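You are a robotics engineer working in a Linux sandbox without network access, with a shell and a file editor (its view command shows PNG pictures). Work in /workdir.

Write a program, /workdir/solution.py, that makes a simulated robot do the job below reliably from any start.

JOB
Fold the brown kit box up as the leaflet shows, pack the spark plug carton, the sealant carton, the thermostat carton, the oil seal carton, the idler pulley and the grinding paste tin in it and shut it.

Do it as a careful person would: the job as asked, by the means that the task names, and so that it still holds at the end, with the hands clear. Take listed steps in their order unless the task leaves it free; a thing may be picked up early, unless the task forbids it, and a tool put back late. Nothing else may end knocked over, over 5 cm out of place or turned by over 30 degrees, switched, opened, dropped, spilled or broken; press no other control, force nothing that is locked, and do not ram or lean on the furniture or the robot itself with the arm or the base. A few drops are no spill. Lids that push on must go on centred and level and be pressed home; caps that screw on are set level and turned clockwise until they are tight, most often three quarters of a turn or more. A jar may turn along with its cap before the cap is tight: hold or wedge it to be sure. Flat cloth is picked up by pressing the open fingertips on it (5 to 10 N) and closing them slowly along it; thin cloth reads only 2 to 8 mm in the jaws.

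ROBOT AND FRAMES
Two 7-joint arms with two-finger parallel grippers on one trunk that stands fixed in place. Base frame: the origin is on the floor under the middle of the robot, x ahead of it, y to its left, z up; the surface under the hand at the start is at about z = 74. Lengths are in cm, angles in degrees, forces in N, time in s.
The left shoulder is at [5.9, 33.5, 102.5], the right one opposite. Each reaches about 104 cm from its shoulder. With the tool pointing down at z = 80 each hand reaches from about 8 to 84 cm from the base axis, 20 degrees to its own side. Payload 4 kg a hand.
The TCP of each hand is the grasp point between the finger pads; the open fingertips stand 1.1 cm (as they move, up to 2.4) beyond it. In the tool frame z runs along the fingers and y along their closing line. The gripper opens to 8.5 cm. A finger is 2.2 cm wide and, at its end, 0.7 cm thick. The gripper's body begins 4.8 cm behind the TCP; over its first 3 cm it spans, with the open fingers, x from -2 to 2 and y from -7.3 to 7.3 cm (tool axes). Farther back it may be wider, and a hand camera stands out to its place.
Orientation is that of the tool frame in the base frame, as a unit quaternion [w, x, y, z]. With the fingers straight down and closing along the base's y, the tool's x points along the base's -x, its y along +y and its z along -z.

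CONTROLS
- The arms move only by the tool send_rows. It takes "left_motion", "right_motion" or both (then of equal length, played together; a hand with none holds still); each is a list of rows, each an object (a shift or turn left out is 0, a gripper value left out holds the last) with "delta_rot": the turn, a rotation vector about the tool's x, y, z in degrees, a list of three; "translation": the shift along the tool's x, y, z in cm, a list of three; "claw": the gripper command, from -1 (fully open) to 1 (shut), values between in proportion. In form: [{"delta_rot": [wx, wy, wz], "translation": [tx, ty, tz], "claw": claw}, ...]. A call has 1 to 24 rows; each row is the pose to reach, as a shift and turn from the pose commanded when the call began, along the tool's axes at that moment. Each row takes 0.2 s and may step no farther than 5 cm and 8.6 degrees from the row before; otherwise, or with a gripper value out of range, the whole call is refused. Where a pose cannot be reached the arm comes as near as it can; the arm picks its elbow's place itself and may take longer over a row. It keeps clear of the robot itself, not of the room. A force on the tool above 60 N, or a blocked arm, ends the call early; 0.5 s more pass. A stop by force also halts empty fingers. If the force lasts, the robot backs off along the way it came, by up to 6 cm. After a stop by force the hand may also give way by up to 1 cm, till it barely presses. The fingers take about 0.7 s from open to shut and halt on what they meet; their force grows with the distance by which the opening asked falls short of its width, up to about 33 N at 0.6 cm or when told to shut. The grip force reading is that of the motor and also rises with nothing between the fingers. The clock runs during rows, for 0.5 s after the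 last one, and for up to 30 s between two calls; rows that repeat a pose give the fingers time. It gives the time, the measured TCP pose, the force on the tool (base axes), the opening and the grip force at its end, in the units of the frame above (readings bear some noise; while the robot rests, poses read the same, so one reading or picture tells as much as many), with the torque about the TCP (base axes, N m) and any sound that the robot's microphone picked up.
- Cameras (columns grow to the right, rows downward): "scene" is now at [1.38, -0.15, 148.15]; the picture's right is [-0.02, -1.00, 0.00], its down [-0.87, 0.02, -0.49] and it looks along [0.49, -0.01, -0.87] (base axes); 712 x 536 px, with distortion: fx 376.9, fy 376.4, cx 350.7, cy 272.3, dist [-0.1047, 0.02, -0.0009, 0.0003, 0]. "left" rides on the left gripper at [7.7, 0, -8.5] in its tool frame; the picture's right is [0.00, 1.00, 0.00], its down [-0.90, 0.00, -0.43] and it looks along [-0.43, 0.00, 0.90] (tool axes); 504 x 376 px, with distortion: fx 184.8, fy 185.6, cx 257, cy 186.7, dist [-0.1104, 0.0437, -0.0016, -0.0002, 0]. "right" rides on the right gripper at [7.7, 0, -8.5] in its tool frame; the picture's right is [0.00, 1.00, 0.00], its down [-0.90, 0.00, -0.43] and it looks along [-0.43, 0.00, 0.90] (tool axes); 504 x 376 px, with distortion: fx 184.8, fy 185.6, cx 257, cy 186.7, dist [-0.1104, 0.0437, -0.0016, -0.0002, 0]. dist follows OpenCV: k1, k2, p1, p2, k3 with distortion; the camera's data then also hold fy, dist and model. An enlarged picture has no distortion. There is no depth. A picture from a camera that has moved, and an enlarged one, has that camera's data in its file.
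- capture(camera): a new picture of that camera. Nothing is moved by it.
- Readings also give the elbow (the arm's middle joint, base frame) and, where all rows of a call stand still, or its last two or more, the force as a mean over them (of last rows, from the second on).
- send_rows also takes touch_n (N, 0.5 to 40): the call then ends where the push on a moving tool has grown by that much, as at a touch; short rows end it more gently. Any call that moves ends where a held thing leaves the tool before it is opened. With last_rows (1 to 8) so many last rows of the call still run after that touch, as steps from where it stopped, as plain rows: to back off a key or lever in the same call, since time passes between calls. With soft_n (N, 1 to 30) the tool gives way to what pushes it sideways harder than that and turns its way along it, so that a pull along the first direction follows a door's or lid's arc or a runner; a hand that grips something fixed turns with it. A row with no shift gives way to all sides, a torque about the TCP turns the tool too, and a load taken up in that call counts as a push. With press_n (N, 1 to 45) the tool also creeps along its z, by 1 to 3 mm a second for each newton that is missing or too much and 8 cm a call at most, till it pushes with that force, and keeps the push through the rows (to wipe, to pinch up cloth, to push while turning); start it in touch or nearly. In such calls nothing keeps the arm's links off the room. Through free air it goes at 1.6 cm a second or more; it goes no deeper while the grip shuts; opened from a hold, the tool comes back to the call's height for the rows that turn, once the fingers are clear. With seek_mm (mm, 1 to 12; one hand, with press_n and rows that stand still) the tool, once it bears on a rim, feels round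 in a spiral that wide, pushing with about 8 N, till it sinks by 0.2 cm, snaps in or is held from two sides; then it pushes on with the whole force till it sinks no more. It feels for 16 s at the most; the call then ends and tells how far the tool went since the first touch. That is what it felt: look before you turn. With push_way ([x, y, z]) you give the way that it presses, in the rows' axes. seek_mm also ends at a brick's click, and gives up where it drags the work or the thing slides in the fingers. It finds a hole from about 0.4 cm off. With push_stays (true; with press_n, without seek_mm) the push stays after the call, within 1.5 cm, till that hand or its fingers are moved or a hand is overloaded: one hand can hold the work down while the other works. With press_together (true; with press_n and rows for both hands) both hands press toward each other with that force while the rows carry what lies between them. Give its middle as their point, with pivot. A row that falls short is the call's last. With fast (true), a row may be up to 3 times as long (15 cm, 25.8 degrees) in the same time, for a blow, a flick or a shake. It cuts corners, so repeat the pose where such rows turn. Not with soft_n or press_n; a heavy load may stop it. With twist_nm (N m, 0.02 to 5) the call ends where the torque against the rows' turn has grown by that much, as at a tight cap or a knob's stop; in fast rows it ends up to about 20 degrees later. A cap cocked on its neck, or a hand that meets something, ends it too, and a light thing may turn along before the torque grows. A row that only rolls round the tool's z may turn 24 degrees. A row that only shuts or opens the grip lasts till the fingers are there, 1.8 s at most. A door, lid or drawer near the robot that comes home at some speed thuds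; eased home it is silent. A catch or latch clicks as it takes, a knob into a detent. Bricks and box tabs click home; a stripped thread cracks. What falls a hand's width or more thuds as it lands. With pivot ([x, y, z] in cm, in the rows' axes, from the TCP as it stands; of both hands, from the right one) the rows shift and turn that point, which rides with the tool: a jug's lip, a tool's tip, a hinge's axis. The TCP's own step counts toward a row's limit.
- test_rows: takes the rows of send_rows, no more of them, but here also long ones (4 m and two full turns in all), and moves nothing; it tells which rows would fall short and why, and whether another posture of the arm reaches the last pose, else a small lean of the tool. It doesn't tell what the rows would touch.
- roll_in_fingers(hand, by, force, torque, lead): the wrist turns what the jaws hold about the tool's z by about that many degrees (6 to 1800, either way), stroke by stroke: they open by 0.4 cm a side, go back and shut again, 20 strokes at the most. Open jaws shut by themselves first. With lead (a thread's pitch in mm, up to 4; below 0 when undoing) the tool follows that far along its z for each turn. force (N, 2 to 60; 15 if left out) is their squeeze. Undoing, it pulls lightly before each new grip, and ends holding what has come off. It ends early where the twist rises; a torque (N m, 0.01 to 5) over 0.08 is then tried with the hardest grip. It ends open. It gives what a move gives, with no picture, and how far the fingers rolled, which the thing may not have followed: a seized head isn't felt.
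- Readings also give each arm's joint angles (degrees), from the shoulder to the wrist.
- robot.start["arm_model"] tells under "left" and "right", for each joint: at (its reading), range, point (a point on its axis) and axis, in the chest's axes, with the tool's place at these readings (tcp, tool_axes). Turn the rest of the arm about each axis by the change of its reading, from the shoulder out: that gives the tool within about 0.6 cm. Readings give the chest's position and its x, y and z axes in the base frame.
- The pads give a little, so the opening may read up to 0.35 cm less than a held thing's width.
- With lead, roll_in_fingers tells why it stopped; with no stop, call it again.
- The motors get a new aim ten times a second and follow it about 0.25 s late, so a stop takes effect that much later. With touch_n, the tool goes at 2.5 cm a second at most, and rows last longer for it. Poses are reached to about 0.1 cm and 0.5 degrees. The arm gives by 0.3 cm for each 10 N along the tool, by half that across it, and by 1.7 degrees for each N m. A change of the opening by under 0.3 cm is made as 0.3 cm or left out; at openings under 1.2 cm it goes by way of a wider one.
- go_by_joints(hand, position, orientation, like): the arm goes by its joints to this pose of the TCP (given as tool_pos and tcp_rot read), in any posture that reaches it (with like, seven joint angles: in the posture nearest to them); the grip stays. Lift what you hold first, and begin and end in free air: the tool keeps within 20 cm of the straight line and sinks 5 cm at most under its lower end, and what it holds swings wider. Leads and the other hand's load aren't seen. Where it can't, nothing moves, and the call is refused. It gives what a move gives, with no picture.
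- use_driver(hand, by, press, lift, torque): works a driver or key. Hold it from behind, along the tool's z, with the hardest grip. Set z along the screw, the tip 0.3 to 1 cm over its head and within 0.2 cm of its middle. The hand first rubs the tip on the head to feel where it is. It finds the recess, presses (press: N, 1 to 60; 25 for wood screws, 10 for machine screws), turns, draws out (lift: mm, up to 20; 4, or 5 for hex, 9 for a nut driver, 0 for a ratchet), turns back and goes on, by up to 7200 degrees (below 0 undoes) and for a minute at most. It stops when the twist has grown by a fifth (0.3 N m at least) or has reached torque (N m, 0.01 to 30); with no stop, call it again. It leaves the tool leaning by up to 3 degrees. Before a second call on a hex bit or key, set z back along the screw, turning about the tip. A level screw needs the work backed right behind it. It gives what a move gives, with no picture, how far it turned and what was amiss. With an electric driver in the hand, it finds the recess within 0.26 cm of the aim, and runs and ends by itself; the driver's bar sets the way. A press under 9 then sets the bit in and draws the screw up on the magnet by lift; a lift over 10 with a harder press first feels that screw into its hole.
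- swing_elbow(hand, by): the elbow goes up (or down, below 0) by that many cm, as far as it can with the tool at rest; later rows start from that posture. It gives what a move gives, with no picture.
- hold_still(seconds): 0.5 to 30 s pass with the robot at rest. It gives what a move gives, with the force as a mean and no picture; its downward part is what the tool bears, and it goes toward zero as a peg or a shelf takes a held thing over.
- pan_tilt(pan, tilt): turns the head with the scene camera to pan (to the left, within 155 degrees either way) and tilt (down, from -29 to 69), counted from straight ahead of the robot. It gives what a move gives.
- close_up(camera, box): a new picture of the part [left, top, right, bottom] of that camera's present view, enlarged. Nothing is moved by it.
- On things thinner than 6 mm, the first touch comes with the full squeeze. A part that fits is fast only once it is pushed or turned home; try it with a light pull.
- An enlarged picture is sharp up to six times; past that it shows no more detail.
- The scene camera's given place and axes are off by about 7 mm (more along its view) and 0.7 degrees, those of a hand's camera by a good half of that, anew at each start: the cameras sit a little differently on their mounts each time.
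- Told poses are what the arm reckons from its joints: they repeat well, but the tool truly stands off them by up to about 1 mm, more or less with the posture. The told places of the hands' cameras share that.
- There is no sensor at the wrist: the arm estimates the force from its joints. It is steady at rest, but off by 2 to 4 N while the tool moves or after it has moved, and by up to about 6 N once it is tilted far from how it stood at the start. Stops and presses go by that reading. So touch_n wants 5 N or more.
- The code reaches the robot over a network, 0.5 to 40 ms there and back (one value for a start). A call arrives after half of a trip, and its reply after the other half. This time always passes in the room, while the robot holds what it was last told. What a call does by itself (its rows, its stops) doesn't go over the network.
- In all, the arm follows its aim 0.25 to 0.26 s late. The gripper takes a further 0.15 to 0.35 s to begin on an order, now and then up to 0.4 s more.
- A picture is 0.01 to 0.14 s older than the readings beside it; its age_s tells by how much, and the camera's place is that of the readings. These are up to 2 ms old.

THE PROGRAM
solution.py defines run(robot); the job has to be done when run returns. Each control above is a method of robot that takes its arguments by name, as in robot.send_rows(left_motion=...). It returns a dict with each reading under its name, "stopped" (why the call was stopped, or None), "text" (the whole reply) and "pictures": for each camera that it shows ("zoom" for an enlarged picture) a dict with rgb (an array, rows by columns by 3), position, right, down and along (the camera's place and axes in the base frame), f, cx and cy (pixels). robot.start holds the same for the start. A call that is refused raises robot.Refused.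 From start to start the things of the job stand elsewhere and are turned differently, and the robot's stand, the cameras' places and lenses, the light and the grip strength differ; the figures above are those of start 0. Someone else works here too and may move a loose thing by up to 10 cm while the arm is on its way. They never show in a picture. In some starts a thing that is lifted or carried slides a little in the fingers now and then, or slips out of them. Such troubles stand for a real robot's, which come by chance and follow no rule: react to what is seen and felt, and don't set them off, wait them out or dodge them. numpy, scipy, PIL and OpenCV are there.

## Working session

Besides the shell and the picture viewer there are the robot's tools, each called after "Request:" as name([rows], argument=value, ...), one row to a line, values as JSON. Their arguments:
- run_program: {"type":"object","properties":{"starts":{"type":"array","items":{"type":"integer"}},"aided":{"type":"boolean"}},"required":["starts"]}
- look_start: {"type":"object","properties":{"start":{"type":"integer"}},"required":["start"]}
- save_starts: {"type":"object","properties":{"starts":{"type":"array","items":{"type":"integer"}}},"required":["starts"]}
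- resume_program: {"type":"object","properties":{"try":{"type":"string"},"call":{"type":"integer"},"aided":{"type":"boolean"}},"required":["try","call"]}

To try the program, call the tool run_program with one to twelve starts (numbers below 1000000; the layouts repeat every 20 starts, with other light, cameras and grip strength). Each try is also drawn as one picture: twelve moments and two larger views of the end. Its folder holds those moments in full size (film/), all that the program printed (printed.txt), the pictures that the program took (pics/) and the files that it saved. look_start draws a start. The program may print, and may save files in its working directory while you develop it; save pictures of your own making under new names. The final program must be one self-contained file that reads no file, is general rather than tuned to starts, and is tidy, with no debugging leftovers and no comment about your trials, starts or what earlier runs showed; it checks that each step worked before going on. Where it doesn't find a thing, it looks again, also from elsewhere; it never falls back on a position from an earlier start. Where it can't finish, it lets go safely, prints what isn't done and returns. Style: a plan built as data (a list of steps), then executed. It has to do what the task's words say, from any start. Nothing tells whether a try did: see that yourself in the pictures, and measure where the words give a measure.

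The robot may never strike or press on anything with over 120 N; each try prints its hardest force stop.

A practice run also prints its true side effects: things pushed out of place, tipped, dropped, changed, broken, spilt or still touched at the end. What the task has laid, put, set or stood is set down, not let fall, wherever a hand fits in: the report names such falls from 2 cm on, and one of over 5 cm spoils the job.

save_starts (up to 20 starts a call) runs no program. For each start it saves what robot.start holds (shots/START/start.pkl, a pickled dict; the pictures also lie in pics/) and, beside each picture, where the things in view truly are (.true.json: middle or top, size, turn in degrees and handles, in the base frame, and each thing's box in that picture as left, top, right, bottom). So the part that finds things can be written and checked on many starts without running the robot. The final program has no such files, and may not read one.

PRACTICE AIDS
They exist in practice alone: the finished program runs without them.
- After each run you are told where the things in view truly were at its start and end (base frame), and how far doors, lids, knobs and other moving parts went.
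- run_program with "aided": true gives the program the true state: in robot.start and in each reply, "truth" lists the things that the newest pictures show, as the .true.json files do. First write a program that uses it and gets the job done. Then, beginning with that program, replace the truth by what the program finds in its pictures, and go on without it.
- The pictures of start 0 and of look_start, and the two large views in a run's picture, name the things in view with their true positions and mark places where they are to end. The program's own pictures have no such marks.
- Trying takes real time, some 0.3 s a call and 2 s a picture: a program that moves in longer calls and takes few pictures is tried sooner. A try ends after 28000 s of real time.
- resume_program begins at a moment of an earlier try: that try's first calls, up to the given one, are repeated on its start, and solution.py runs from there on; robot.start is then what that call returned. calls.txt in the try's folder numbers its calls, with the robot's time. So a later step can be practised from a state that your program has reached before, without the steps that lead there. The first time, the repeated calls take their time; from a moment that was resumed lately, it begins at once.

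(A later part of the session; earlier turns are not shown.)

```bash
cd /workdir; wc -l src/*.py; cat src/a_base.py src/b_eyes.py
```

```text
  163 src/a_base.py
  329 src/b_eyes.py
  204 src/c_arms.py
  129 src/d_work.py
  142 src/e_ready.py
  233 src/f_fold.py
  186 src/g_pack.py
   67 src/h_run.py
 1453 total
"""Fold the flat kit box into a tray, pack the six parts in it and shut the lid.

Lengths are in cm and angles in degrees. The box frame has its origin on the table under the
middle of the box's floor, with y toward the lid and x along the front wall, away from the robot.
"""
import re
from collections import namedtuple
from functools import cached_property, lru_cache
from itertools import product, repeat

import cv2
import numpy as np
from scipy.optimize import least_squares
from scipy.spatial import cKDTree
from scipy.spatial.transform import Rotation

X, Y, Z = np.eye(3)
TABLE = 74.0
HANDS = ('left', 'right')
OTHER = {'left': 'right', 'right': 'left'}
SIDE = {'left': 1, 'right': -1}


class Trouble(Exception):
    """A step did not go as it should."""


# ---------------------------------------------------------------- geometry

def vec(*parts):
    return np.array(parts, float)


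def unit(v):
    return v / np.linalg.norm(v, axis=-1, keepdims=True)


def cos(angle):
    return np.cos(np.radians(angle))


def sin(angle):
    return np.sin(np.radians(angle))


def turn(axis, angle):
    return Rotation.from_rotvec(unit(axis) * np.radians(angle)).as_matrix()


def heading(v):
    return np.degrees(np.arctan2(v[1], v[0]))


def wrapped(angle, period=360):
    return (angle + period / 2) % period - period / 2


def upright(camera_side, toward=None, lean=0):
    """Tool axes with the fingers down, the hand camera on one side and the wrist leant over."""
    axes = np.stack([camera_side, np.cross(-Z, camera_side), -Z], 1)
    return axes if toward is None else turn(np.cross(Z, toward), lean) @ axes


class Place(namedtuple('Place', 'x y yaw')):
    """A frame that lies on the table."""

    def axes(self):
        return turn(Z, self.yaw)

    def world(self, points):
        return np.asarray(points, float) @ self.axes().T + vec(self.x, self.y, TABLE)

    def local(self, points):
        return (np.asarray(points, float) - vec(self.x, self.y, TABLE)) @ self.axes()

    def away(self, other):
        return np.hypot(self.x - other.x, self.y - other.y)


def along_outline(corners, step):
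    """Points along a closed polygon and the outward normal at each."""
    corners = np.asarray(corners, float)
    ends = np.roll(corners, -1, 0)
    sense = np.sign(np.sum(corners[:, 0] * ends[:, 1] - corners[:, 1] * ends[:, 0]))
    points, normals = [], []
    for a, b in zip(corners, ends):
        n = max(1, int(np.linalg.norm(b - a) / step))
        points += [a + (b - a) * (i + 0.5) / n for i in range(n)]
        normals += [sense * unit(vec(b[1] - a[1], a[0] - b[0]))] * n
    return np.array(points), np.array(normals)


# ---------------------------------------------------------------- the box and the parts

CARD = 0.3
Panel = namedtuple('Panel', 'parent hinge out outline')
Part = namedtuple('Part', 'length width height colour band marks')


def mirrored(half):
    return half + [(-x, y) for x, y in half[::-1]]


def flat_blank():
    """The panels as they lie flat: each with a point of its hinge and the way out from it."""
    panels = {
        'floor': Panel(None, (0, 0), (0, 0), mirrored([(10.65, -8.15), (10.65, 8.15)])),
        'front wall': Panel('floor', (0, -8.15), (0, -1), mirrored([(10.8, -8.15), (10.8, -13.46)])),
        'wall top': Panel('front wall', (0, -13.46), (0, -1), mirrored([(10.5, -13.46), (10.5, -14.13)])),
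        'inner wall': Panel('wall top', (0, -14.13), (0, -1), mirrored(
            [(10.45, -14.13), (10.15, -19.15), (7.7, -19.15), (7.6, -19.45), (4.2, -19.45), (4.1, -19.15)])),
        'back wall': Panel('floor', (0, 8.15), (0, 1), mirrored([(10.75, 8.15), (10.75, 13.48)])),
        'lid': Panel('back wall', (0, 13.48), (0, 1), mirrored([(10.25, 13.48), (10.25, 28.76)])),
        'flap': Panel('lid', (0, 28.7), (0, 1), mirrored([(9.75, 28.7), (8.55, 33.05)]))}
    ear = [(15.8, 7.83), (15.8, 11.75), (14.85, 13.7), (10.95, 13.7), (10.95, 7.83)]
    wing = [(10.2, 14.05), (11.1, 14.2), (12.1, 14.8), (13, 15.8), (13.8, 17.1), (14.7, 18.85),
            (14.7, 26.2), (10.2, 27.9)]
    for name, s in (('near', -1), ('far', 1)):
        wall = [(s * 10.65, -7.83), (s * 16, -7.83), (s * 16, 7.83), (s * 10.65, 7.83)]
        panels[name + ' wall'] = Panel('floor', (s * 10.65, 0), (s, 0), wall)
        panels[name + ' wing'] = Panel('lid', (s * 10.2, 23), (s, 0), [(s * x, y) for x, y in wing])
        for end, t in (('front', -1), ('back', 1)):
            panels[f'{name} {end} ear'] = Panel(
                name + ' wall', (s * 13, t * 7.83), (0, t), [(s * x, t * y) for x, y in ear])
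    return panels


PANELS = flat_blank()
WHITE, DARK, STEEL = (1.65, 1.65, 1.65), (0.48, 0.48, 0.48), (1.25, 1.25, 1.32)
# Colours are multiples of the table's grey. A carton has a band along one side and a line of
# print; a round part has rings, each given by its radius.
PARTS = {
    'spark plug carton': Part(8.8, 4.6, 2.4, (1.65, 1.4, 0.42), DARK, {0.5: (1.25, 1.08, 0.42)}),
    'sealant carton': Part(11.8, 2.8, 2.2, (1.35, 0.5, 0.48), WHITE, {0.5: (1.55, 0.95, 0.95)}),
    'thermostat carton': Part(5.4, 5.4, 2.8, (0.42, 0.72, 1.3), WHITE, {0.3: (0.8, 1.0, 1.45)}),
    'oil seal carton': Part(4.8, 4.8, 1.8, (0.48, 0.88, 0.65), WHITE, {0.35: (0.95, 1.2, 1.08)}),
    'idler pulley': Part(5.2, 5.2, 2.4, STEEL, None, {2.05: (0.85, 0.36, 0.36), 1.45: STEEL, 0.55: DARK}),
    'grinding paste tin': Part(4.6, 4.6, 2.5, WHITE, None, {1.6: (1.35, 1.22, 1.22)})}


def folded(name, points, angles, z=CARD / 2):
    """Where points of a flat panel are, in the box frame, with the hinges at these angles."""
    points = np.c_[np.asarray(points, float), np.broadcast_to(z, len(points))]
    while PANELS[name].parent:
        panel = PANELS[name]
        if angles.get(name):
            hinge = vec(*panel.hinge, CARD / 2)
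            points = (points - hinge) @ turn(np.cross(vec(*panel.out, 0), Z), angles[name]).T + hinge
        name = panel.parent
    return points


def footprint(name, step=0.8):
    """Points round the rim of a part, in its own frame."""
    part = PARTS[name]
    if part.band is None:
        around = np.arange(0, 360, 20)
        return np.c_[cos(around), sin(around), 0 * around] * part.width / 2
    a, b = part.length / 2, part.width / 2
    corners = [(a, b), (-a, b), (-a, -b), (a, -b)]
    rim = np.r_[along_outline(corners, step)[0], corners]
    return np.c_[rim, np.zeros(len(rim))]


# ---------------------------------------------------------------- pictures

class View:
    """A picture with its camera. The mount's error is a turn and a shift in the camera's axes."""

    def __init__(self, picture, camera, mount, table=None):
        self.picture, self.camera, self.mount = picture, camera, mount
        self.tones = np.log(np.asarray(picture['rgb'], np.float32) + 6)
        self.axes = np.array([picture['right'], picture['down'], picture['along']], float).T
        self.size = vec(*self.tones.shape[1::-1])
        self.hidden = np.zeros(self.tones.shape[:2], np.uint8)
        self.table = table_tone(self) if table is None else table

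    @cached_property
    def card(self):
        """About 1 where the picture shows brown card, about 0 elsewhere."""
        tones = cv2.GaussianBlur(self.tones, (0, 0), 0.7)
        warm = warmth(tones) - warmth(self.table)
        green = tones[..., 1] - (tones[..., 0] + tones[..., 2]) / 2
        return (np.clip(warm / 0.35, -0.2, 1.4) * (warm < 0.95) * (np.abs(green - 0.03) < 0.14)).astype(np.float32)

    def paint(self, mask, points):
        """Fill in, on a mask, the convex body that these points span."""
        points = points[(points - self.eye()) @ self.axes[:, 2] > 1]
        if len(points) > 2:
            pixels = np.clip(self.pixels(points), -3000, 3000).round().astype(np.int32)
            cv2.fillConvexPoly(mask, cv2.convexHull(pixels), 1)

    def eye(self):
        return np.asarray(self.picture['position']) + self.axes @ self.mount[3:]

    def pixels(self, points, mount=None):
        c, mount = self.picture, self.mount if mount is None else mount
        p = (points - np.asarray(c['position'])) @ self.axes - mount[3:]
        p = p @ Rotation.from_rotvec(np.radians(mount[:3])).as_matrix()
        depth = np.maximum(p[..., 2], 1e-3)
        x, y = np.clip(p[..., 0] / depth, -3, 3), np.clip(p[..., 1] / depth, -3, 3)
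        if c.get('dist') is not None:
            k1, k2, p1, p2, k3 = c['dist']
            r = x * x + y * y
            gain = 1 + r * (k1 + r * (k2 + r * k3))
            x, y = (x * gain + 2 * p1 * x * y + p2 * (r + 2 * x * x),
                    y * gain + p1 * (r + 2 * y * y) + 2 * p2 * x * y)
        return np.stack([c['f'] * x + c['cx'], c.get('fy', c['f']) * y + c['cy']], -1)

    def scale(self, points):
        """Pixels to a cm at these points."""
        return self.picture['f'] / np.linalg.norm(points - self.eye(), axis=-1)

    def shows(self, pixels):
        return np.all((pixels > 2) & (pixels < self.size - 3), -1)

    def read(self, pixels, image=None):
        image, pixels = self.tones if image is None else image, pixels.astype(np.float32)
        return cv2.remap(image, pixels[..., 0], pixels[..., 1], cv2.INTER_LINEAR, borderMode=cv2.BORDER_REPLICATE)

    def plan(self, place, height, half_x, half_y, step):
        """The level plane at this height seen from above: rows run along x, columns along y."""
        xs, ys = (np.arange(-round(h / step), round(h / step) + 1) * step for h in (half_x, half_y))
        grid = np.stack(np.broadcast_arrays(xs[:, None], ys[None], height), -1)
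        points = place.world(grid)
        return self.read(self.pixels(points)), points


def warmth(tones):
    return tones[..., 0] - tones[..., 2]


def neutral(tones):
    """Grey, white or card: lit, and neither green nor purple."""
    green = tones[..., 1] - (tones[..., 0] + tones[..., 2]) / 2
    return (np.abs(green) < 0.09) & (tones[..., 1] > 4.2)


def table_tone(view):
    """The bare table's tones in a picture that shows much of it."""
    tones = view.plan(Place(55, -5, 0), 0, 28, 45, 0.5)[0]
    tones = tones[neutral(tones)]
    cool = np.abs(warmth(tones) - np.percentile(warmth(tones), 25)) < 0.07
    return np.median(tones[cool], 0)


Rim = namedtuple('Rim', 'points normals names')


def silhouette(view, place, angles, step=0.6):
    """Points of the box's outline in this view (box frame), with outward normals (pixels)."""
    mask = view.hidden.copy()
    points, normals, names = [], [], []
    for name, panel in PANELS.items():
        flat, out = along_outline(panel.outline, step)
        faces = np.array([folded(name, flat, angles, z) for z in (0, CARD)])
        seen = view.pixels(place.world(faces))
        corners = np.array([folded(name, panel.outline, angles, z) for z in (0, CARD)])
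        view.paint(mask, place.world(np.concatenate([*faces, *corners])))
        beside = [view.pixels(place.world(folded(name, flat + 0.1 * way, angles, 0))) - seen[0]
                  for way in (out[:, ::-1] * [1, -1], out)]
        normal = unit(beside[0][:, ::-1] * [1, -1])
        normal *= np.sign(np.sum(normal * beside[1], 1) + 1e-9)[:, None]
        outer = np.argmax(np.sum(seen * normal, -1), 0)
        points.append(faces[outer, np.arange(len(flat))])
        normals.append(normal)
        names += [name] * len(flat)
    points, normals, names = np.concatenate(points), np.concatenate(normals), np.array(names)
    world = place.world(points)
    pixels, scale = view.pixels(world), view.scale(world)[:, None]
    probes = np.array([pixels + normals * np.maximum(d * scale, 2) for d in (0.2, 0.45, 0.8)])
    keep = ~view.read(probes, mask).any(0) & view.shows(probes).all(0) & (view.read(pixels[None], view.hidden)[0] == 0)
    return Rim(points[keep], normals[keep], names[keep])


def find_rim(view, place, rim, reach):
    """Where card ends within reach of each outline point: the points found, and their pixels."""
    world = place.world(rim.points)
    pixels, limit = view.pixels(world), reach * view.scale(world)[:, None] + 1
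    offsets = np.arange(-2 * int(limit.max()) - 10, 2 * int(limit.max()) + 11) / 2
    lines = pixels[:, None] + rim.normals[:, None] * offsets[:, None]
    across = rim.normals[:, None, ::-1] * [1, -1]
    profile = np.mean([view.read(lines + across * d, view.card) for d in range(-2, 3)], 0)
    windows = np.lib.stride_tricks.sliding_window_view(profile, 21, 1)
    fall = windows[..., :10].mean(-1) - windows[..., 11:].mean(-1)
    off = np.abs(offsets[10:-10]) / limit
    best = np.argmax(np.where(off <= 1, fall - 0.2 * off, -1), 1)
    window = windows[np.arange(len(best)), best]
    inner, outer = window[:, :4].mean(1), window[:, -4:].mean(1)
    good = (inner > 0.7) & (outer < 0.3)
    share = (window[:, 4:-4].mean(1) - outer) / np.maximum(inner - outer, 0.1)
    found = pixels + rim.normals * (offsets[best + 10] + 6.5 * (share - 0.5))[:, None]
    return Rim(*(part[good] for part in rim)), found[good]


def rim_errors(view, place, rim, found, mount=None):
    world = place.world(rim.points)
    return np.sum((view.pixels(world, mount) - found) * rim.normals, 1) / view.scale(world)


def search_box(view, guess, angles, span, turn_span):
    """The place round a guess where the box's outline best parts card from no card."""
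    rim = silhouette(view, guess, angles, 1.2)
    world = guess.world(rim.points)
    shifts = np.arange(-span, span + 0.1, 1.0)
    soft = cv2.GaussianBlur(view.card, (0, 0), 0.5 * float(view.scale(world).mean()))
    out = rim.normals * view.scale(world)[:, None]
    moves = np.stack(np.broadcast_arrays(shifts[:, None], shifts[None], 0.0), -1).reshape(-1, 1, 3)
    best = (-np.inf, guess)
    for change in np.arange(-turn_span, turn_span + 0.1, 3.0):
        pixels = view.pixels(guess._replace(yaw=guess.yaw + change).world(rim.points) + moves)
        scores = np.mean(view.read(pixels - out, soft) - view.read(pixels + out, soft), 1)
        dx, dy, _ = moves[np.argmax(scores), 0]
        best = max(best, (scores.max(), Place(guess.x + dx, guess.y + dy, guess.yaw + change)))
    return best[1]


def fit_box(view, place, angles, loose=(), reaches=(1.6, 0.7, 0.35)):
    """Fit the box's outline to a view. Gives the place and the share of the outline that agrees."""
    for reach in reaches:
        rim = silhouette(view, place, angles)
        firm = ~np.isin(rim.names, list(loose))
        if firm.sum() < 15:
            return place, 0.0
        seen, found = find_rim(view, place, Rim(*(part[firm] for part in rim)), reach)
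        if len(found) < 15:
            return place, 0.0
        start = vec(*place)
        fit = least_squares(
            lambda p: np.r_[rim_errors(view, Place(*p), seen, found), (p - start) * [0.05, 0.05, 0.02]],
            start, loss='cauchy', f_scale=reach / 4)
        place = Place(*fit.x)
    return place, np.sum(np.abs(fit.fun[:-3]) < 0.2) / firm.sum()


def hinge_angle(views, place, angles, name):
    """The angle at which the edges of a panel, and of those that hang on it, best match the views'.

    Seen edge on, a panel tells little, so angles near the expected one have a small head start.
    """
    def outline(panel, angle):
        return place.world(folded(panel, along_outline(PANELS[panel].outline, 0.4)[0], {**angles, name: angle}))

    moving = [name]
    for other, panel in PANELS.items():
        moving += [other] * (panel.parent in moving)
    trials = np.arange(-70, 181, 1.5)
    edges = np.array([np.concatenate([outline(panel, angle) for panel in moving]) for angle in trials])
    scores = 0.06 * np.exp(-((trials - angles[name]) / 20) ** 2)
    for view in views:
        fixed = view.hidden.copy()
        for other in set(PANELS) - set(moving):
            cv2.polylines(fixed, [view.pixels(outline(other, 0)).round().astype(np.int32)], True, 1, 5)
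        layers = cv2.GaussianBlur(np.dstack([view.tones.mean(-1), 0.4 * view.card]), (0, 0), 0.8)
        slope = np.sqrt(sum(np.sum(g * g, -1) for g in np.gradient(layers, axis=(0, 1))))
        evidence = cv2.GaussianBlur(np.clip(cv2.dilate(slope, np.ones((3, 3))) / 0.06, 0, 1), (0, 0), 1.2)
        evidence[fixed > 0] = 0.5
        pixels = view.pixels(edges)
        scores += np.where(view.shows(pixels), view.read(pixels, evidence), 0.5).mean(1) / len(views)
    return float(trials[np.argmax(scores)])


def calibrate(views, place):
    """Place of the flat blank and mount errors of the cameras that best explain all the views."""
    cameras = sorted({view.camera for view in views})
    spread = np.concatenate([[0.7] * 6 if camera == 'scene' else [0.4] * 6 for camera in cameras])
    places = [fit_box(view, place, {}, reaches=(2.5, 1.2, 0.6))[0] for view in views]
    state = np.r_[place, np.zeros(len(spread))]
    for reach in (0.7, 0.35, 0.25):
        rims = [find_rim(v, p, silhouette(v, p, {}), reach) for v, p in zip(views, places)]

        def errors(p):
            mounts = dict(zip(cameras, p[3:].reshape(-1, 6)))
            return np.concatenate([rim_errors(v, Place(*p[:3]), *rim, mounts[v.camera])
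                                   for v, rim in zip(views, rims)] + [0.15 * p[3:] / spread])

        state = least_squares(errors, state, loss='soft_l1', f_scale=reach / 3).x
        places = [Place(*state[:3])] * len(views)
        mounts = dict(zip(cameras, state[3:].reshape(-1, 6)))
        for view in views:
            view.mount = mounts[view.camera]
    agreeing = [np.sum(np.abs(rim_errors(v, places[0], *rim)) < 0.12) for v, rim in zip(views, rims)]
    return places[0], mounts, min(agreeing)


def contrasts(tones, step):
    """How hue and brightness differ from those round about."""
    tones = (tones - 0.7 * tones.mean(-1, keepdims=True)).astype(np.float32)
    return tones - cv2.GaussianBlur(tones, (0, 0), 1.8 / step)


def part_looks(name, yaw, skew, step):
    """How a part should look with its foot askew of its top: its contrasts, their zone, its lines."""
    def outside(x, y):
        if part.band is None:
            return np.hypot(x, y) - part.width / 2
        return np.maximum(np.abs(x) - part.length / 2, np.abs(y) - part.width / 2)

    part = PARTS[name]
    count = round((np.hypot(part.length, part.width) / 2 + 3) / step)
    u, v = np.mgrid[-count:count + 1, -count:count + 1] * step
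    x, y = u * cos(yaw) + v * sin(yaw), v * cos(yaw) - u * sin(yaw)
    dx, dy, _ = skew @ turn(Z, yaw)
    top, body = outside(x, y), np.min([outside(x - k * dx, y - k * dy) for k in (0, 0.33, 0.67, 1)], 0)
    if part.band is None:
        zones = [(np.hypot(x, y) - radius, colour) for radius, colour in part.marks.items()]
        lines = [top] + [zone for zone, _ in zones] * (len(zones) > 1)
    else:
        zones = [(np.maximum(np.abs(x) - 0.43 * part.length, np.abs(y - 0.13 * part.width) - half), colour)
                 for half, colour in part.marks.items()]
        zones.append((np.maximum(top, y + 0.22 * part.width), part.band))
        lines = [top, zones[-1][0]]
    look = np.full((*x.shape, 3), -0.15)
    for distance, colour in [(body, np.multiply(0.55, part.colour)), (top, part.colour)] + zones:
        look += np.clip(0.5 - distance / max(step, 0.2), 0, 1)[..., None] * (np.log(colour) - look)
    zone = (body < 0.6).astype(np.float32)
    return (contrasts(look, step) * zone[..., None], zone,
            np.exp(-(np.min(np.abs(lines), 0) / 0.1) ** 2).astype(np.float32))


def find_part(view, name, near, span, floor, allowed):
    """The best match for a part's top within span of a place: how alike it is, and its place."""
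    part = PARTS[name]

    def best_match(centre, yaws, half, step, measure):
        size = half + np.hypot(part.length, part.width) / 2 + 3.5
        tones, points = view.plan(centre._replace(yaw=0), floor + part.height, size, size, step)
        inside = (np.hypot(points[..., 0] - centre.x, points[..., 1] - centre.y) <= half) & allowed(points)
        inside &= view.shows(view.pixels(points))
        if half > 5:
            inside &= cv2.blur(neutral(tones).astype(np.float32), (round(13 / step),) * 2) > 0.45
        score = measure(tones, step)
        sight_line = view.eye() - centre.world(Z * (floor + part.height))
        best, skew = (-1.0, centre), sight_line * part.height / (sight_line[2] + part.height)
        for yaw in yaws if part.band else [0]:
            scores = score(*part_looks(name, yaw, skew, step))
            scores = np.where(inside, np.pad(scores, (len(inside) - len(scores)) // 2), -1)
            spot = np.unravel_index(np.argmax(scores), scores.shape)
            best = max(best, (float(scores[spot]), Place(*points[spot][:2], yaw)))
        return best

    def likeness(tones, step):
        seen = contrasts(tones, step)
        energy = np.sum(seen * seen, -1)

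        def score(look, zone, _):
            due = np.sum(look * look)
            found = np.maximum(cv2.matchTemplate(energy, zone, cv2.TM_CCORR), 0.2 * due)
            return cv2.matchTemplate(seen, look, cv2.TM_CCORR) / np.sqrt(found * due)
        return score

    def edges(tones, _):
        tones = cv2.GaussianBlur(tones, (0, 0), 1.2)
        slope = np.sqrt(sum(np.sum(g * g, -1) for g in np.gradient(tones, axis=(0, 1))))
        return lambda _, __, lines: cv2.matchTemplate(np.minimum(slope, 0.15) ** 0.7, lines, cv2.TM_CCORR)

    place = best_match(near, np.arange(0, 360, 15), span, 0.4, likeness)[1] if span > 5 else near
    place = best_match(place, np.arange(0, 360, 12), 3, 0.25, likeness)[1]
    score, place = best_match(place, place.yaw + np.arange(-8, 9, 2), 1.0, 0.12, likeness)
    return score, best_match(place, place.yaw + np.arange(-4, 4.1, 1), 0.5, 0.06, edges)[1]


def strongest_line(view, centre, half_x, half_y, slants, length, measure):
    """The line of this length, about square to x, along which the measure is greatest."""
    best = (-np.inf, centre)
    for slant in slants:
        tones, points = view.plan(centre._replace(yaw=slant), 0, half_x, half_y, 0.2)
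        votes = cv2.blur(measure(tones).astype(np.float32), (round(length / 0.2), 1), borderType=cv2.BORDER_CONSTANT)
        at = np.unravel_index(np.argmax(votes), votes.shape)
        best = max(best, (float(votes[at]), Place(*points[at][:2], slant)))
    return best


def find_table_edge(view, box):
    """The table's near edge: a frame on it with x pointing onto the table."""
    def measure(tones):
        inner, outer, floor = (np.roll(tones, n, 0) for n in (-1, 1, 14))
        top = (np.abs(warmth(inner) - warmth(view.table)) < 0.12) & (inner[..., 1] > view.table[1] - 0.4)
        return np.clip(inner[..., 1] - outer[..., 1], 0, 0.7) * top * (floor[..., 1] < view.table[1] - 0.4)
    return strongest_line(view, Place(box.x - 20, box.y, 0), 22, 60, np.arange(-6, 6.1, 0.5), 120, measure)


def find_leaflet(view, box):
    """The foot of the leaflet: a frame at its middle with x pointing behind it."""
    def measure(tones):
        light = cv2.blur(tones[..., 2], (1, 3))
        before, behind = np.roll(tones, 3, 0), np.roll(light, -3, 0)
        bare = np.abs(warmth(before) - warmth(view.table)) < 0.15
        rise = np.clip(behind - np.roll(light, 2, 0), 0, 0.35)
        return rise * bare * (behind > view.table[2] + 0.03) * (np.roll(light, 12, 0) < behind - 0.1)
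    return strongest_line(view, Place(box.x + 28, box.y, 0), 16, 50, np.arange(-30, 30.1, 1.5), 42, measure)
```

```bash
cd /workdir; cat src/c_arms.py src/d_work.py
```

```text
# ---------------------------------------------------------------- the arms

SHOULDERS = {hand: vec(5.9, 33.5 * SIDE[hand], 102.5) for hand in HANDS}
SHUT, WIDE = 0.0, 8.5
WRIST = 31.0


def tip_reach(width):
    """How far the fingertips stand beyond the TCP at this opening."""
    return np.sqrt(5.7 ** 2 - (3.7 - (WIDE - width) / 2) ** 2) - 3.235


class Pose(namedtuple('Pose', 'tcp axes width')):
    """A hand's TCP, its tool axes and its opening."""

    def tip(self):
        return self.tcp + self.axes[:, 2] * tip_reach(self.width)

    def wrist(self):
        return self.tcp - self.axes[:, 2] * WRIST

    def shifted(self, by):
        return self._replace(tcp=self.tcp + by)

    def opened(self, width):
        return self._replace(width=width)

    def turned(self, axis, angle):
        return tip_at(self.tip(), turn(axis, angle) @ self.axes, self.width)

    def placed(self, frame):
        return Pose(frame.world(self.tcp), frame.axes() @ self.axes, self.width)

    def body(self):
        return self.tcp + hand_points(round(self.width * 2) / 2) @ self.axes.T


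def tip_at(tip, axes, width=SHUT):
    return Pose(np.asarray(tip, float) - axes[:, 2] * tip_reach(width), axes, width)


class Block(namedtuple('Block', 'origin axes low high')):
    """Something that the hands keep clear of."""

    def gap(self, points):
        local = (points - self.origin) @ self.axes
        beyond = np.maximum(np.subtract(self.low, local), local - self.high)
        return np.min(np.linalg.norm(np.maximum(beyond, 0), axis=-1) + np.minimum(beyond.max(-1), 0))


@lru_cache(maxsize=None)
def hand_pieces(width):
    """Points that fill a gripper, its camera and its wrist, piece by piece, in the tool frame."""
    def piece(*spans):
        steps = [np.linspace(a, b, max(2, int(abs(b - a) / 1.2) + 1)) for a, b in spans]
        return np.stack(np.meshgrid(*steps), -1).reshape(-1, 3)

    def column(radius, start, end):
        return np.array([(radius * cos(a), radius * sin(a), z)
                         for a in range(0, 360, 20) for z in np.arange(start, end, -1.2)])

    tip, share = tip_reach(width), width / WIDE
    pieces = [piece((-5.8, 0), (-2.2, 2.2), (-11.6, -7.8)), piece((2, 9.5), (-1.8, 1.8), (-10.3, -6.7)),
              piece((0, 7.5), (-4.7, 4.7), (-17.1, -13.6)), column(3.75, -8.6, -13.6), column(4.6, -13.6, -35.6),
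              piece((-1.95, 1.95), (-6.1 - 1.2 * share, 6.1 + 1.2 * share), (-8.1, -6.1)),
              piece((-1.95, 1.95), (-4.5 - 2.5 * share, 4.5 + 2.5 * share), (-5.1, -4.4))]
    for s in (-1, 1):
        pieces += [piece((-1.1, 1.1), (s * width / 2, s * (width / 2 + 1.25)), (tip - 3.8, tip)),
                   piece((-1.35, 1.35), (s * width / 2, s * (2.9 + 3.3 * share)), (-3.6, -2.4))]
    return pieces


@lru_cache(maxsize=None)
def hand_points(width):
    return np.concatenate(hand_pieces(width))


def attitude(hand, axes):
    """A hand's lean as a level rotation vector, and its camera's bearing from the arm's own side."""
    axis = np.cross(-Z, axes[:, 2])
    lean = axis * np.arccos(np.clip(-axes[2, 2], -1, 1)) / max(np.linalg.norm(axis), 1e-9)
    bearing = heading(Rotation.from_rotvec(-lean).apply(axes[:, 0]))
    return np.r_[np.degrees(lean[:2]), wrapped(bearing - 90 * SIDE[hand])]


def between(hand, start, end, count):
    """Even steps from one pose to another; the camera swings by way of the arm's own side."""
    first, last = attitude(hand, start.axes), attitude(hand, end.axes)
    poses = []
    for share in np.arange(1, count + 1) / count:
        lean_x, lean_y, bearing = first + (last - first) * share
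        axes = turn(Z, bearing) @ upright(Y * SIDE[hand])
        axes = Rotation.from_rotvec(np.radians([lean_x, lean_y, 0])).as_matrix() @ axes
        poses.append(Pose(start.tcp + (end.tcp - start.tcp) * share, axes, end.width))
    return poses


class Arms:
    """The robot's controls, with paths given as lists of poses."""

    def __init__(self, robot):
        self.robot, self.now = robot, robot.start
        self.aims = {hand: self.measured(hand) for hand in HANDS}
        self.leaflet = None
        self.clicks = 0

    def call(self, control, **arguments):
        try:
            reply = getattr(self.robot, control)(**arguments)
        except self.robot.Refused as refusal:
            raise Trouble(f'{control} was refused: {refusal}') from refusal
        if 'left_tool_pos' in reply:
            self.now = reply
        self.clicks += sum(line.count('click') for line in re.findall(r'heard:.*', reply['text']))
        return reply

    def measured(self, hand):
        w, x, y, z = self.now[hand + '_tcp_rot']
        width = float(np.clip(self.now[hand + '_width'], SHUT, WIDE))
        return Pose(vec(*self.now[hand + '_tool_pos']), Rotation.from_quat([x, y, z, w]).as_matrix(), width)

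    def force(self, hand):
        return vec(*self.now[hand + '_ft_force'])

    def settle(self, *hands):
        """Count further moves of these hands from where they truly stand."""
        for hand in hands:
            self.aims[hand] = self.measured(hand).opened(self.aims[hand].width)

    def eased(self, hand, pose):
        """The pose, leant about its fingertips no more than the reach and the leaflet ask for."""
        for lean in sorted(range(-40, 41), key=abs):
            trial = pose.turned(Y, lean) if lean else pose
            if 26 < np.linalg.norm(trial.wrist() - SHOULDERS[hand]) < 71.5:
                if self.leaflet is None or self.leaflet.gap(trial.body()) > 0.6:
                    return trial
        raise Trouble(f'the {hand} hand cannot get to {pose.tip().round(1)}')

    def spread(self, paths, step, swing):
        """Rows for paths that are played together; a shorter path waits at its end."""
        rows, last = {hand: [] for hand in paths}, dict(self.aims)
        for i in range(max(map(len, paths.values()))):
            keys = {hand: path[min(i, len(path) - 1)] for hand, path in paths.items()}
            count = 1
            for hand, key in keys.items():
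                change = attitude(hand, key.axes) - attitude(hand, last[hand].axes)
                count = max(count, np.linalg.norm(key.tcp - last[hand].tcp) / step,
                            (np.hypot(*change[:2]) + abs(change[2])) / swing)
            for hand, key in keys.items():
                rows[hand] += between(hand, last[hand], key, int(np.ceil(count - 1e-6)))
            last.update(keys)
        return rows

    def keep_apart(self, rows):
        def gap(left, right):
            if np.linalg.norm(left.tcp - right.tcp) > 45:
                return np.inf
            return cKDTree(left.body()).query(right.body(), distance_upper_bound=3)[0].min()

        least = min(0.9, gap(*(self.aims[hand] for hand in HANDS)) - 0.1)
        for poses in zip(*(rows.get(hand) or repeat(self.aims[hand]) for hand in HANDS)):
            if gap(*poses) < least:
                raise Trouble('the hands would meet')

    def move(self, paths, step=4.5, carrying=False, **options):
        rows = {hand: [self.eased(hand, pose) for pose in poses]
                for hand, poses in self.spread(paths, step, 8.0).items()}
        rows = self.spread(rows, 4.95, 8.55)
        self.keep_apart(rows)
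        total = len(next(iter(rows.values())))
        for batch in np.array_split(np.arange(total), -(-total // 24)):
            before = dict(self.aims)
            stop = self.send({hand: [poses[i] for i in batch] for hand, poses in rows.items()}, options)
            if stop and (carrying or 'held thing' not in stop):
                raise Trouble(stop)
            if stop:
                done = batch[0] + min(int(re.search(r'row (\d+)', stop).group(1)), len(batch)) - 1
                rest = {hand: rows[hand][done:] if hand in rows else [before[hand]] for hand in HANDS}
                return self.move(rest, 4.95, **options)

    def lower(self, hand, pose, slack, **options):
        """Come down gently to a pose; a touch may end the way no more than slack before it."""
        try:
            self.move({hand: [pose]}, step=1.0, touch_n=12, **options)
        except Trouble as trouble:
            if 'held thing' in str(trouble) or np.linalg.norm(self.measured(hand).tcp - pose.tcp) > slack:
                raise

    def send(self, rows, options):
        """One call of rows. Gives why it was stopped, if it was."""
        motions = {}
        for hand, poses in rows.items():
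            tcp, axes, _ = self.aims[hand]
            motions[hand + '_motion'] = [
                {'translation': ((pose.tcp - tcp) @ axes).tolist(),
                 'delta_rot': np.degrees(Rotation.from_matrix(axes.T @ pose.axes).as_rotvec()).tolist(),
                 'claw': float(np.clip(1 - 2 * pose.width / WIDE, -1, 1))} for pose in poses]
        reply = self.call('send_rows', **motions, **options)
        self.aims.update({hand: poses[-1] for hand, poses in rows.items()})
        stop = reply['stopped'] or ('a pose was out of reach' if re.search('short|reach', reply['text']) else None)
        if stop:
            self.settle(*HANDS)
        return stop

# ---------------------------------------------------------------- what is known of the table

def at(x, y, z, axes, width=SHUT):
    return tip_at(vec(x, y, z), axes, width)


def own_side(hand):
    return Y * SIDE[hand]


def aside(hand):
    """Where a hand waits, in the box frame, so that the box can be seen."""
    return at(0, 34 if hand == 'left' else -23, 14, upright(own_side(hand)))


def parked(hand):
    """Where a hand waits, in the base frame, so that the whole table can be seen."""
    return at(30, 46 * SIDE[hand], TABLE + 18, upright(own_side(hand)))


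class Work:
    """The arms, the cameras and what they have found."""

    def __init__(self, robot):
        self.arms = Arms(robot)
        self.mounts = {camera: np.zeros(6) for camera in ('scene',) + HANDS}
        self.tables = {}
        self.overview = self.box = self.edge = self.leaflet = self.station = self.first_side = None
        self.angles, self.loose = {}, set()
        self.parts, self.carried, self.vacant = {}, {}, {name: [] for name in PARTS}

    def move(self, paths, frame=None, **options):
        """Play paths that are given in the box frame, or in another frame on the table."""
        frame = frame or self.box
        self.arms.move({hand: [pose.placed(frame) for pose in path] for hand, path in paths.items()}, **options)

    def route(self, hand, goal):
        """A way through free air to a pose in the base frame: over the box, and round the leaflet."""
        start = self.arms.aims[hand]
        ends = self.box.local([start.tip(), goal.tip()])
        over_lid = self.angles.get('back wall') and ends[:, 1].max() > 9 and ends[:, 1].min() < 30
        height = max(self.corners()[:, 2].max() + 4.5 if over_lid else 9, ends[:, 2].min())
        ways = []
        for pose, end in zip((start, goal), ends):
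            high = pose.shifted(Z * max(0, height - end[2]))
            ways.append([high] + [high.shifted(-X * (end[0] - 14))] * int(end[0] > 20))
        return ways[0] + ways[1][::-1] + [goal]

    def travel(self, goals, **options):
        self.arms.move({hand: self.route(hand, goal) for hand, goal in goals.items()}, **options)
        self.arms.settle(*goals)

    def stand_aside(self, *hands):
        self.travel({hand: aside(hand).opened(self.arms.aims[hand].width).placed(self.box) for hand in hands})

    def view(self, camera, around=None):
        """A new picture; with points to show, an enlarged one of the scene camera."""
        if around is None:
            picture = self.arms.call('capture', camera=camera)['pictures'][camera]
        else:
            pixels = self.overview.pixels(around)
            window = np.clip([pixels.min(0), pixels.max(0)], 0, self.overview.size - 1)
            picture = self.arms.call('close_up', camera=camera, box=window.round().astype(int).ravel().tolist())
            picture = picture['pictures']['zoom']
        view = View(picture, camera, self.mounts[camera], self.tables.get(camera))
        self.tables[camera] = view.table
        for hand in HANDS:
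            pose = self.arms.measured(hand)
            for piece in hand_pieces(round(pose.width * 2) / 2)[(5 if hand == camera else 0):]:
                view.paint(view.hidden, pose.tcp + piece @ pose.axes.T)
            if camera == 'scene':
                joints = np.array([pose.wrist(), self.arms.now[hand + '_elbow']])
                view.paint(view.hidden, (joints[:, None] + 6.5 * np.r_[np.eye(3), -np.eye(3)]).reshape(-1, 3))
        view.hidden = cv2.dilate(view.hidden, np.ones((9, 9), np.uint8))
        if around is None and camera == 'scene':
            self.overview = view
        return view

    def corners(self):
        return np.concatenate([folded(name, panel.outline, self.angles) for name, panel in PANELS.items()])

    def close_view(self):
        margin = 4 * np.r_[np.eye(3), -np.eye(3)]
        return self.view('scene', self.box.world((self.corners()[:, None] + margin).reshape(-1, 3)))

    def look(self):
        """Find the box again, far and wide if need be. Gives the view."""
        for wide in (False, True):
            if wide:
                guess = search_box(self.view('scene'), self.box, self.angles, 14, 33)
                self.box, known = guess, self.box
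            view = self.close_view()
            place, agreement = fit_box(view, self.box, self.angles, self.loose)
            if agreement > 0.6 or (wide and agreement > 0.35):
                self.box = place
                return view
        self.box = known
        raise Trouble('the box is not to be seen as it should be')

    def hinge(self, name):
        """The angle of a panel's hinge, as the scene camera and the nearer hand's camera see it."""
        views = [self.look(), self.view('left' if PANELS[name].hinge[1] > 0 else 'right')]
        return hinge_angle(views, self.box, self.angles, name)

    def confirm(self, name, low, high):
        """Stand aside, and see that this panel's hinge has come to rest within these limits."""
        self.stand_aside(*HANDS)
        self.angles[name] = (low + high) / 2
        self.loose.add(name)
        self.angles[name] = self.hinge(name)
        if not low <= self.angles[name] <= high:
            raise Trouble(f'the {name} stands at {self.angles[name]:.0f} degrees')
        self.loose.discard(name)

    def blocks(self, but):
        """The box, the leaflet and the parts, but for one."""
        blocks = [self.arms.leaflet]
        for name, place in self.parts.items():
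            half = vec(*PARTS[name][:2], 0) / 2 * (1 if PARTS[name].band else 0.85)
            if name != but:
                blocks.append(Block(place.world(0 * Z), place.axes(), -half, half + Z * PARTS[name].height))
        for name, panel in PANELS.items():
            if self.angles.get(name) or (self.angles.get('back wall') and name == 'lid'):
                origin, *ends = self.box.world(folded(name, [(0, 0), (1, 0), (0, 1)], self.angles))
                x, y = ends - origin
                low, high = np.min(panel.outline, 0), np.max(panel.outline, 0)
                blocks.append(Block(origin, np.stack([x, y, np.cross(x, y)], 1), (*low, -0.15), (*high, 0.15)))
        return blocks
```

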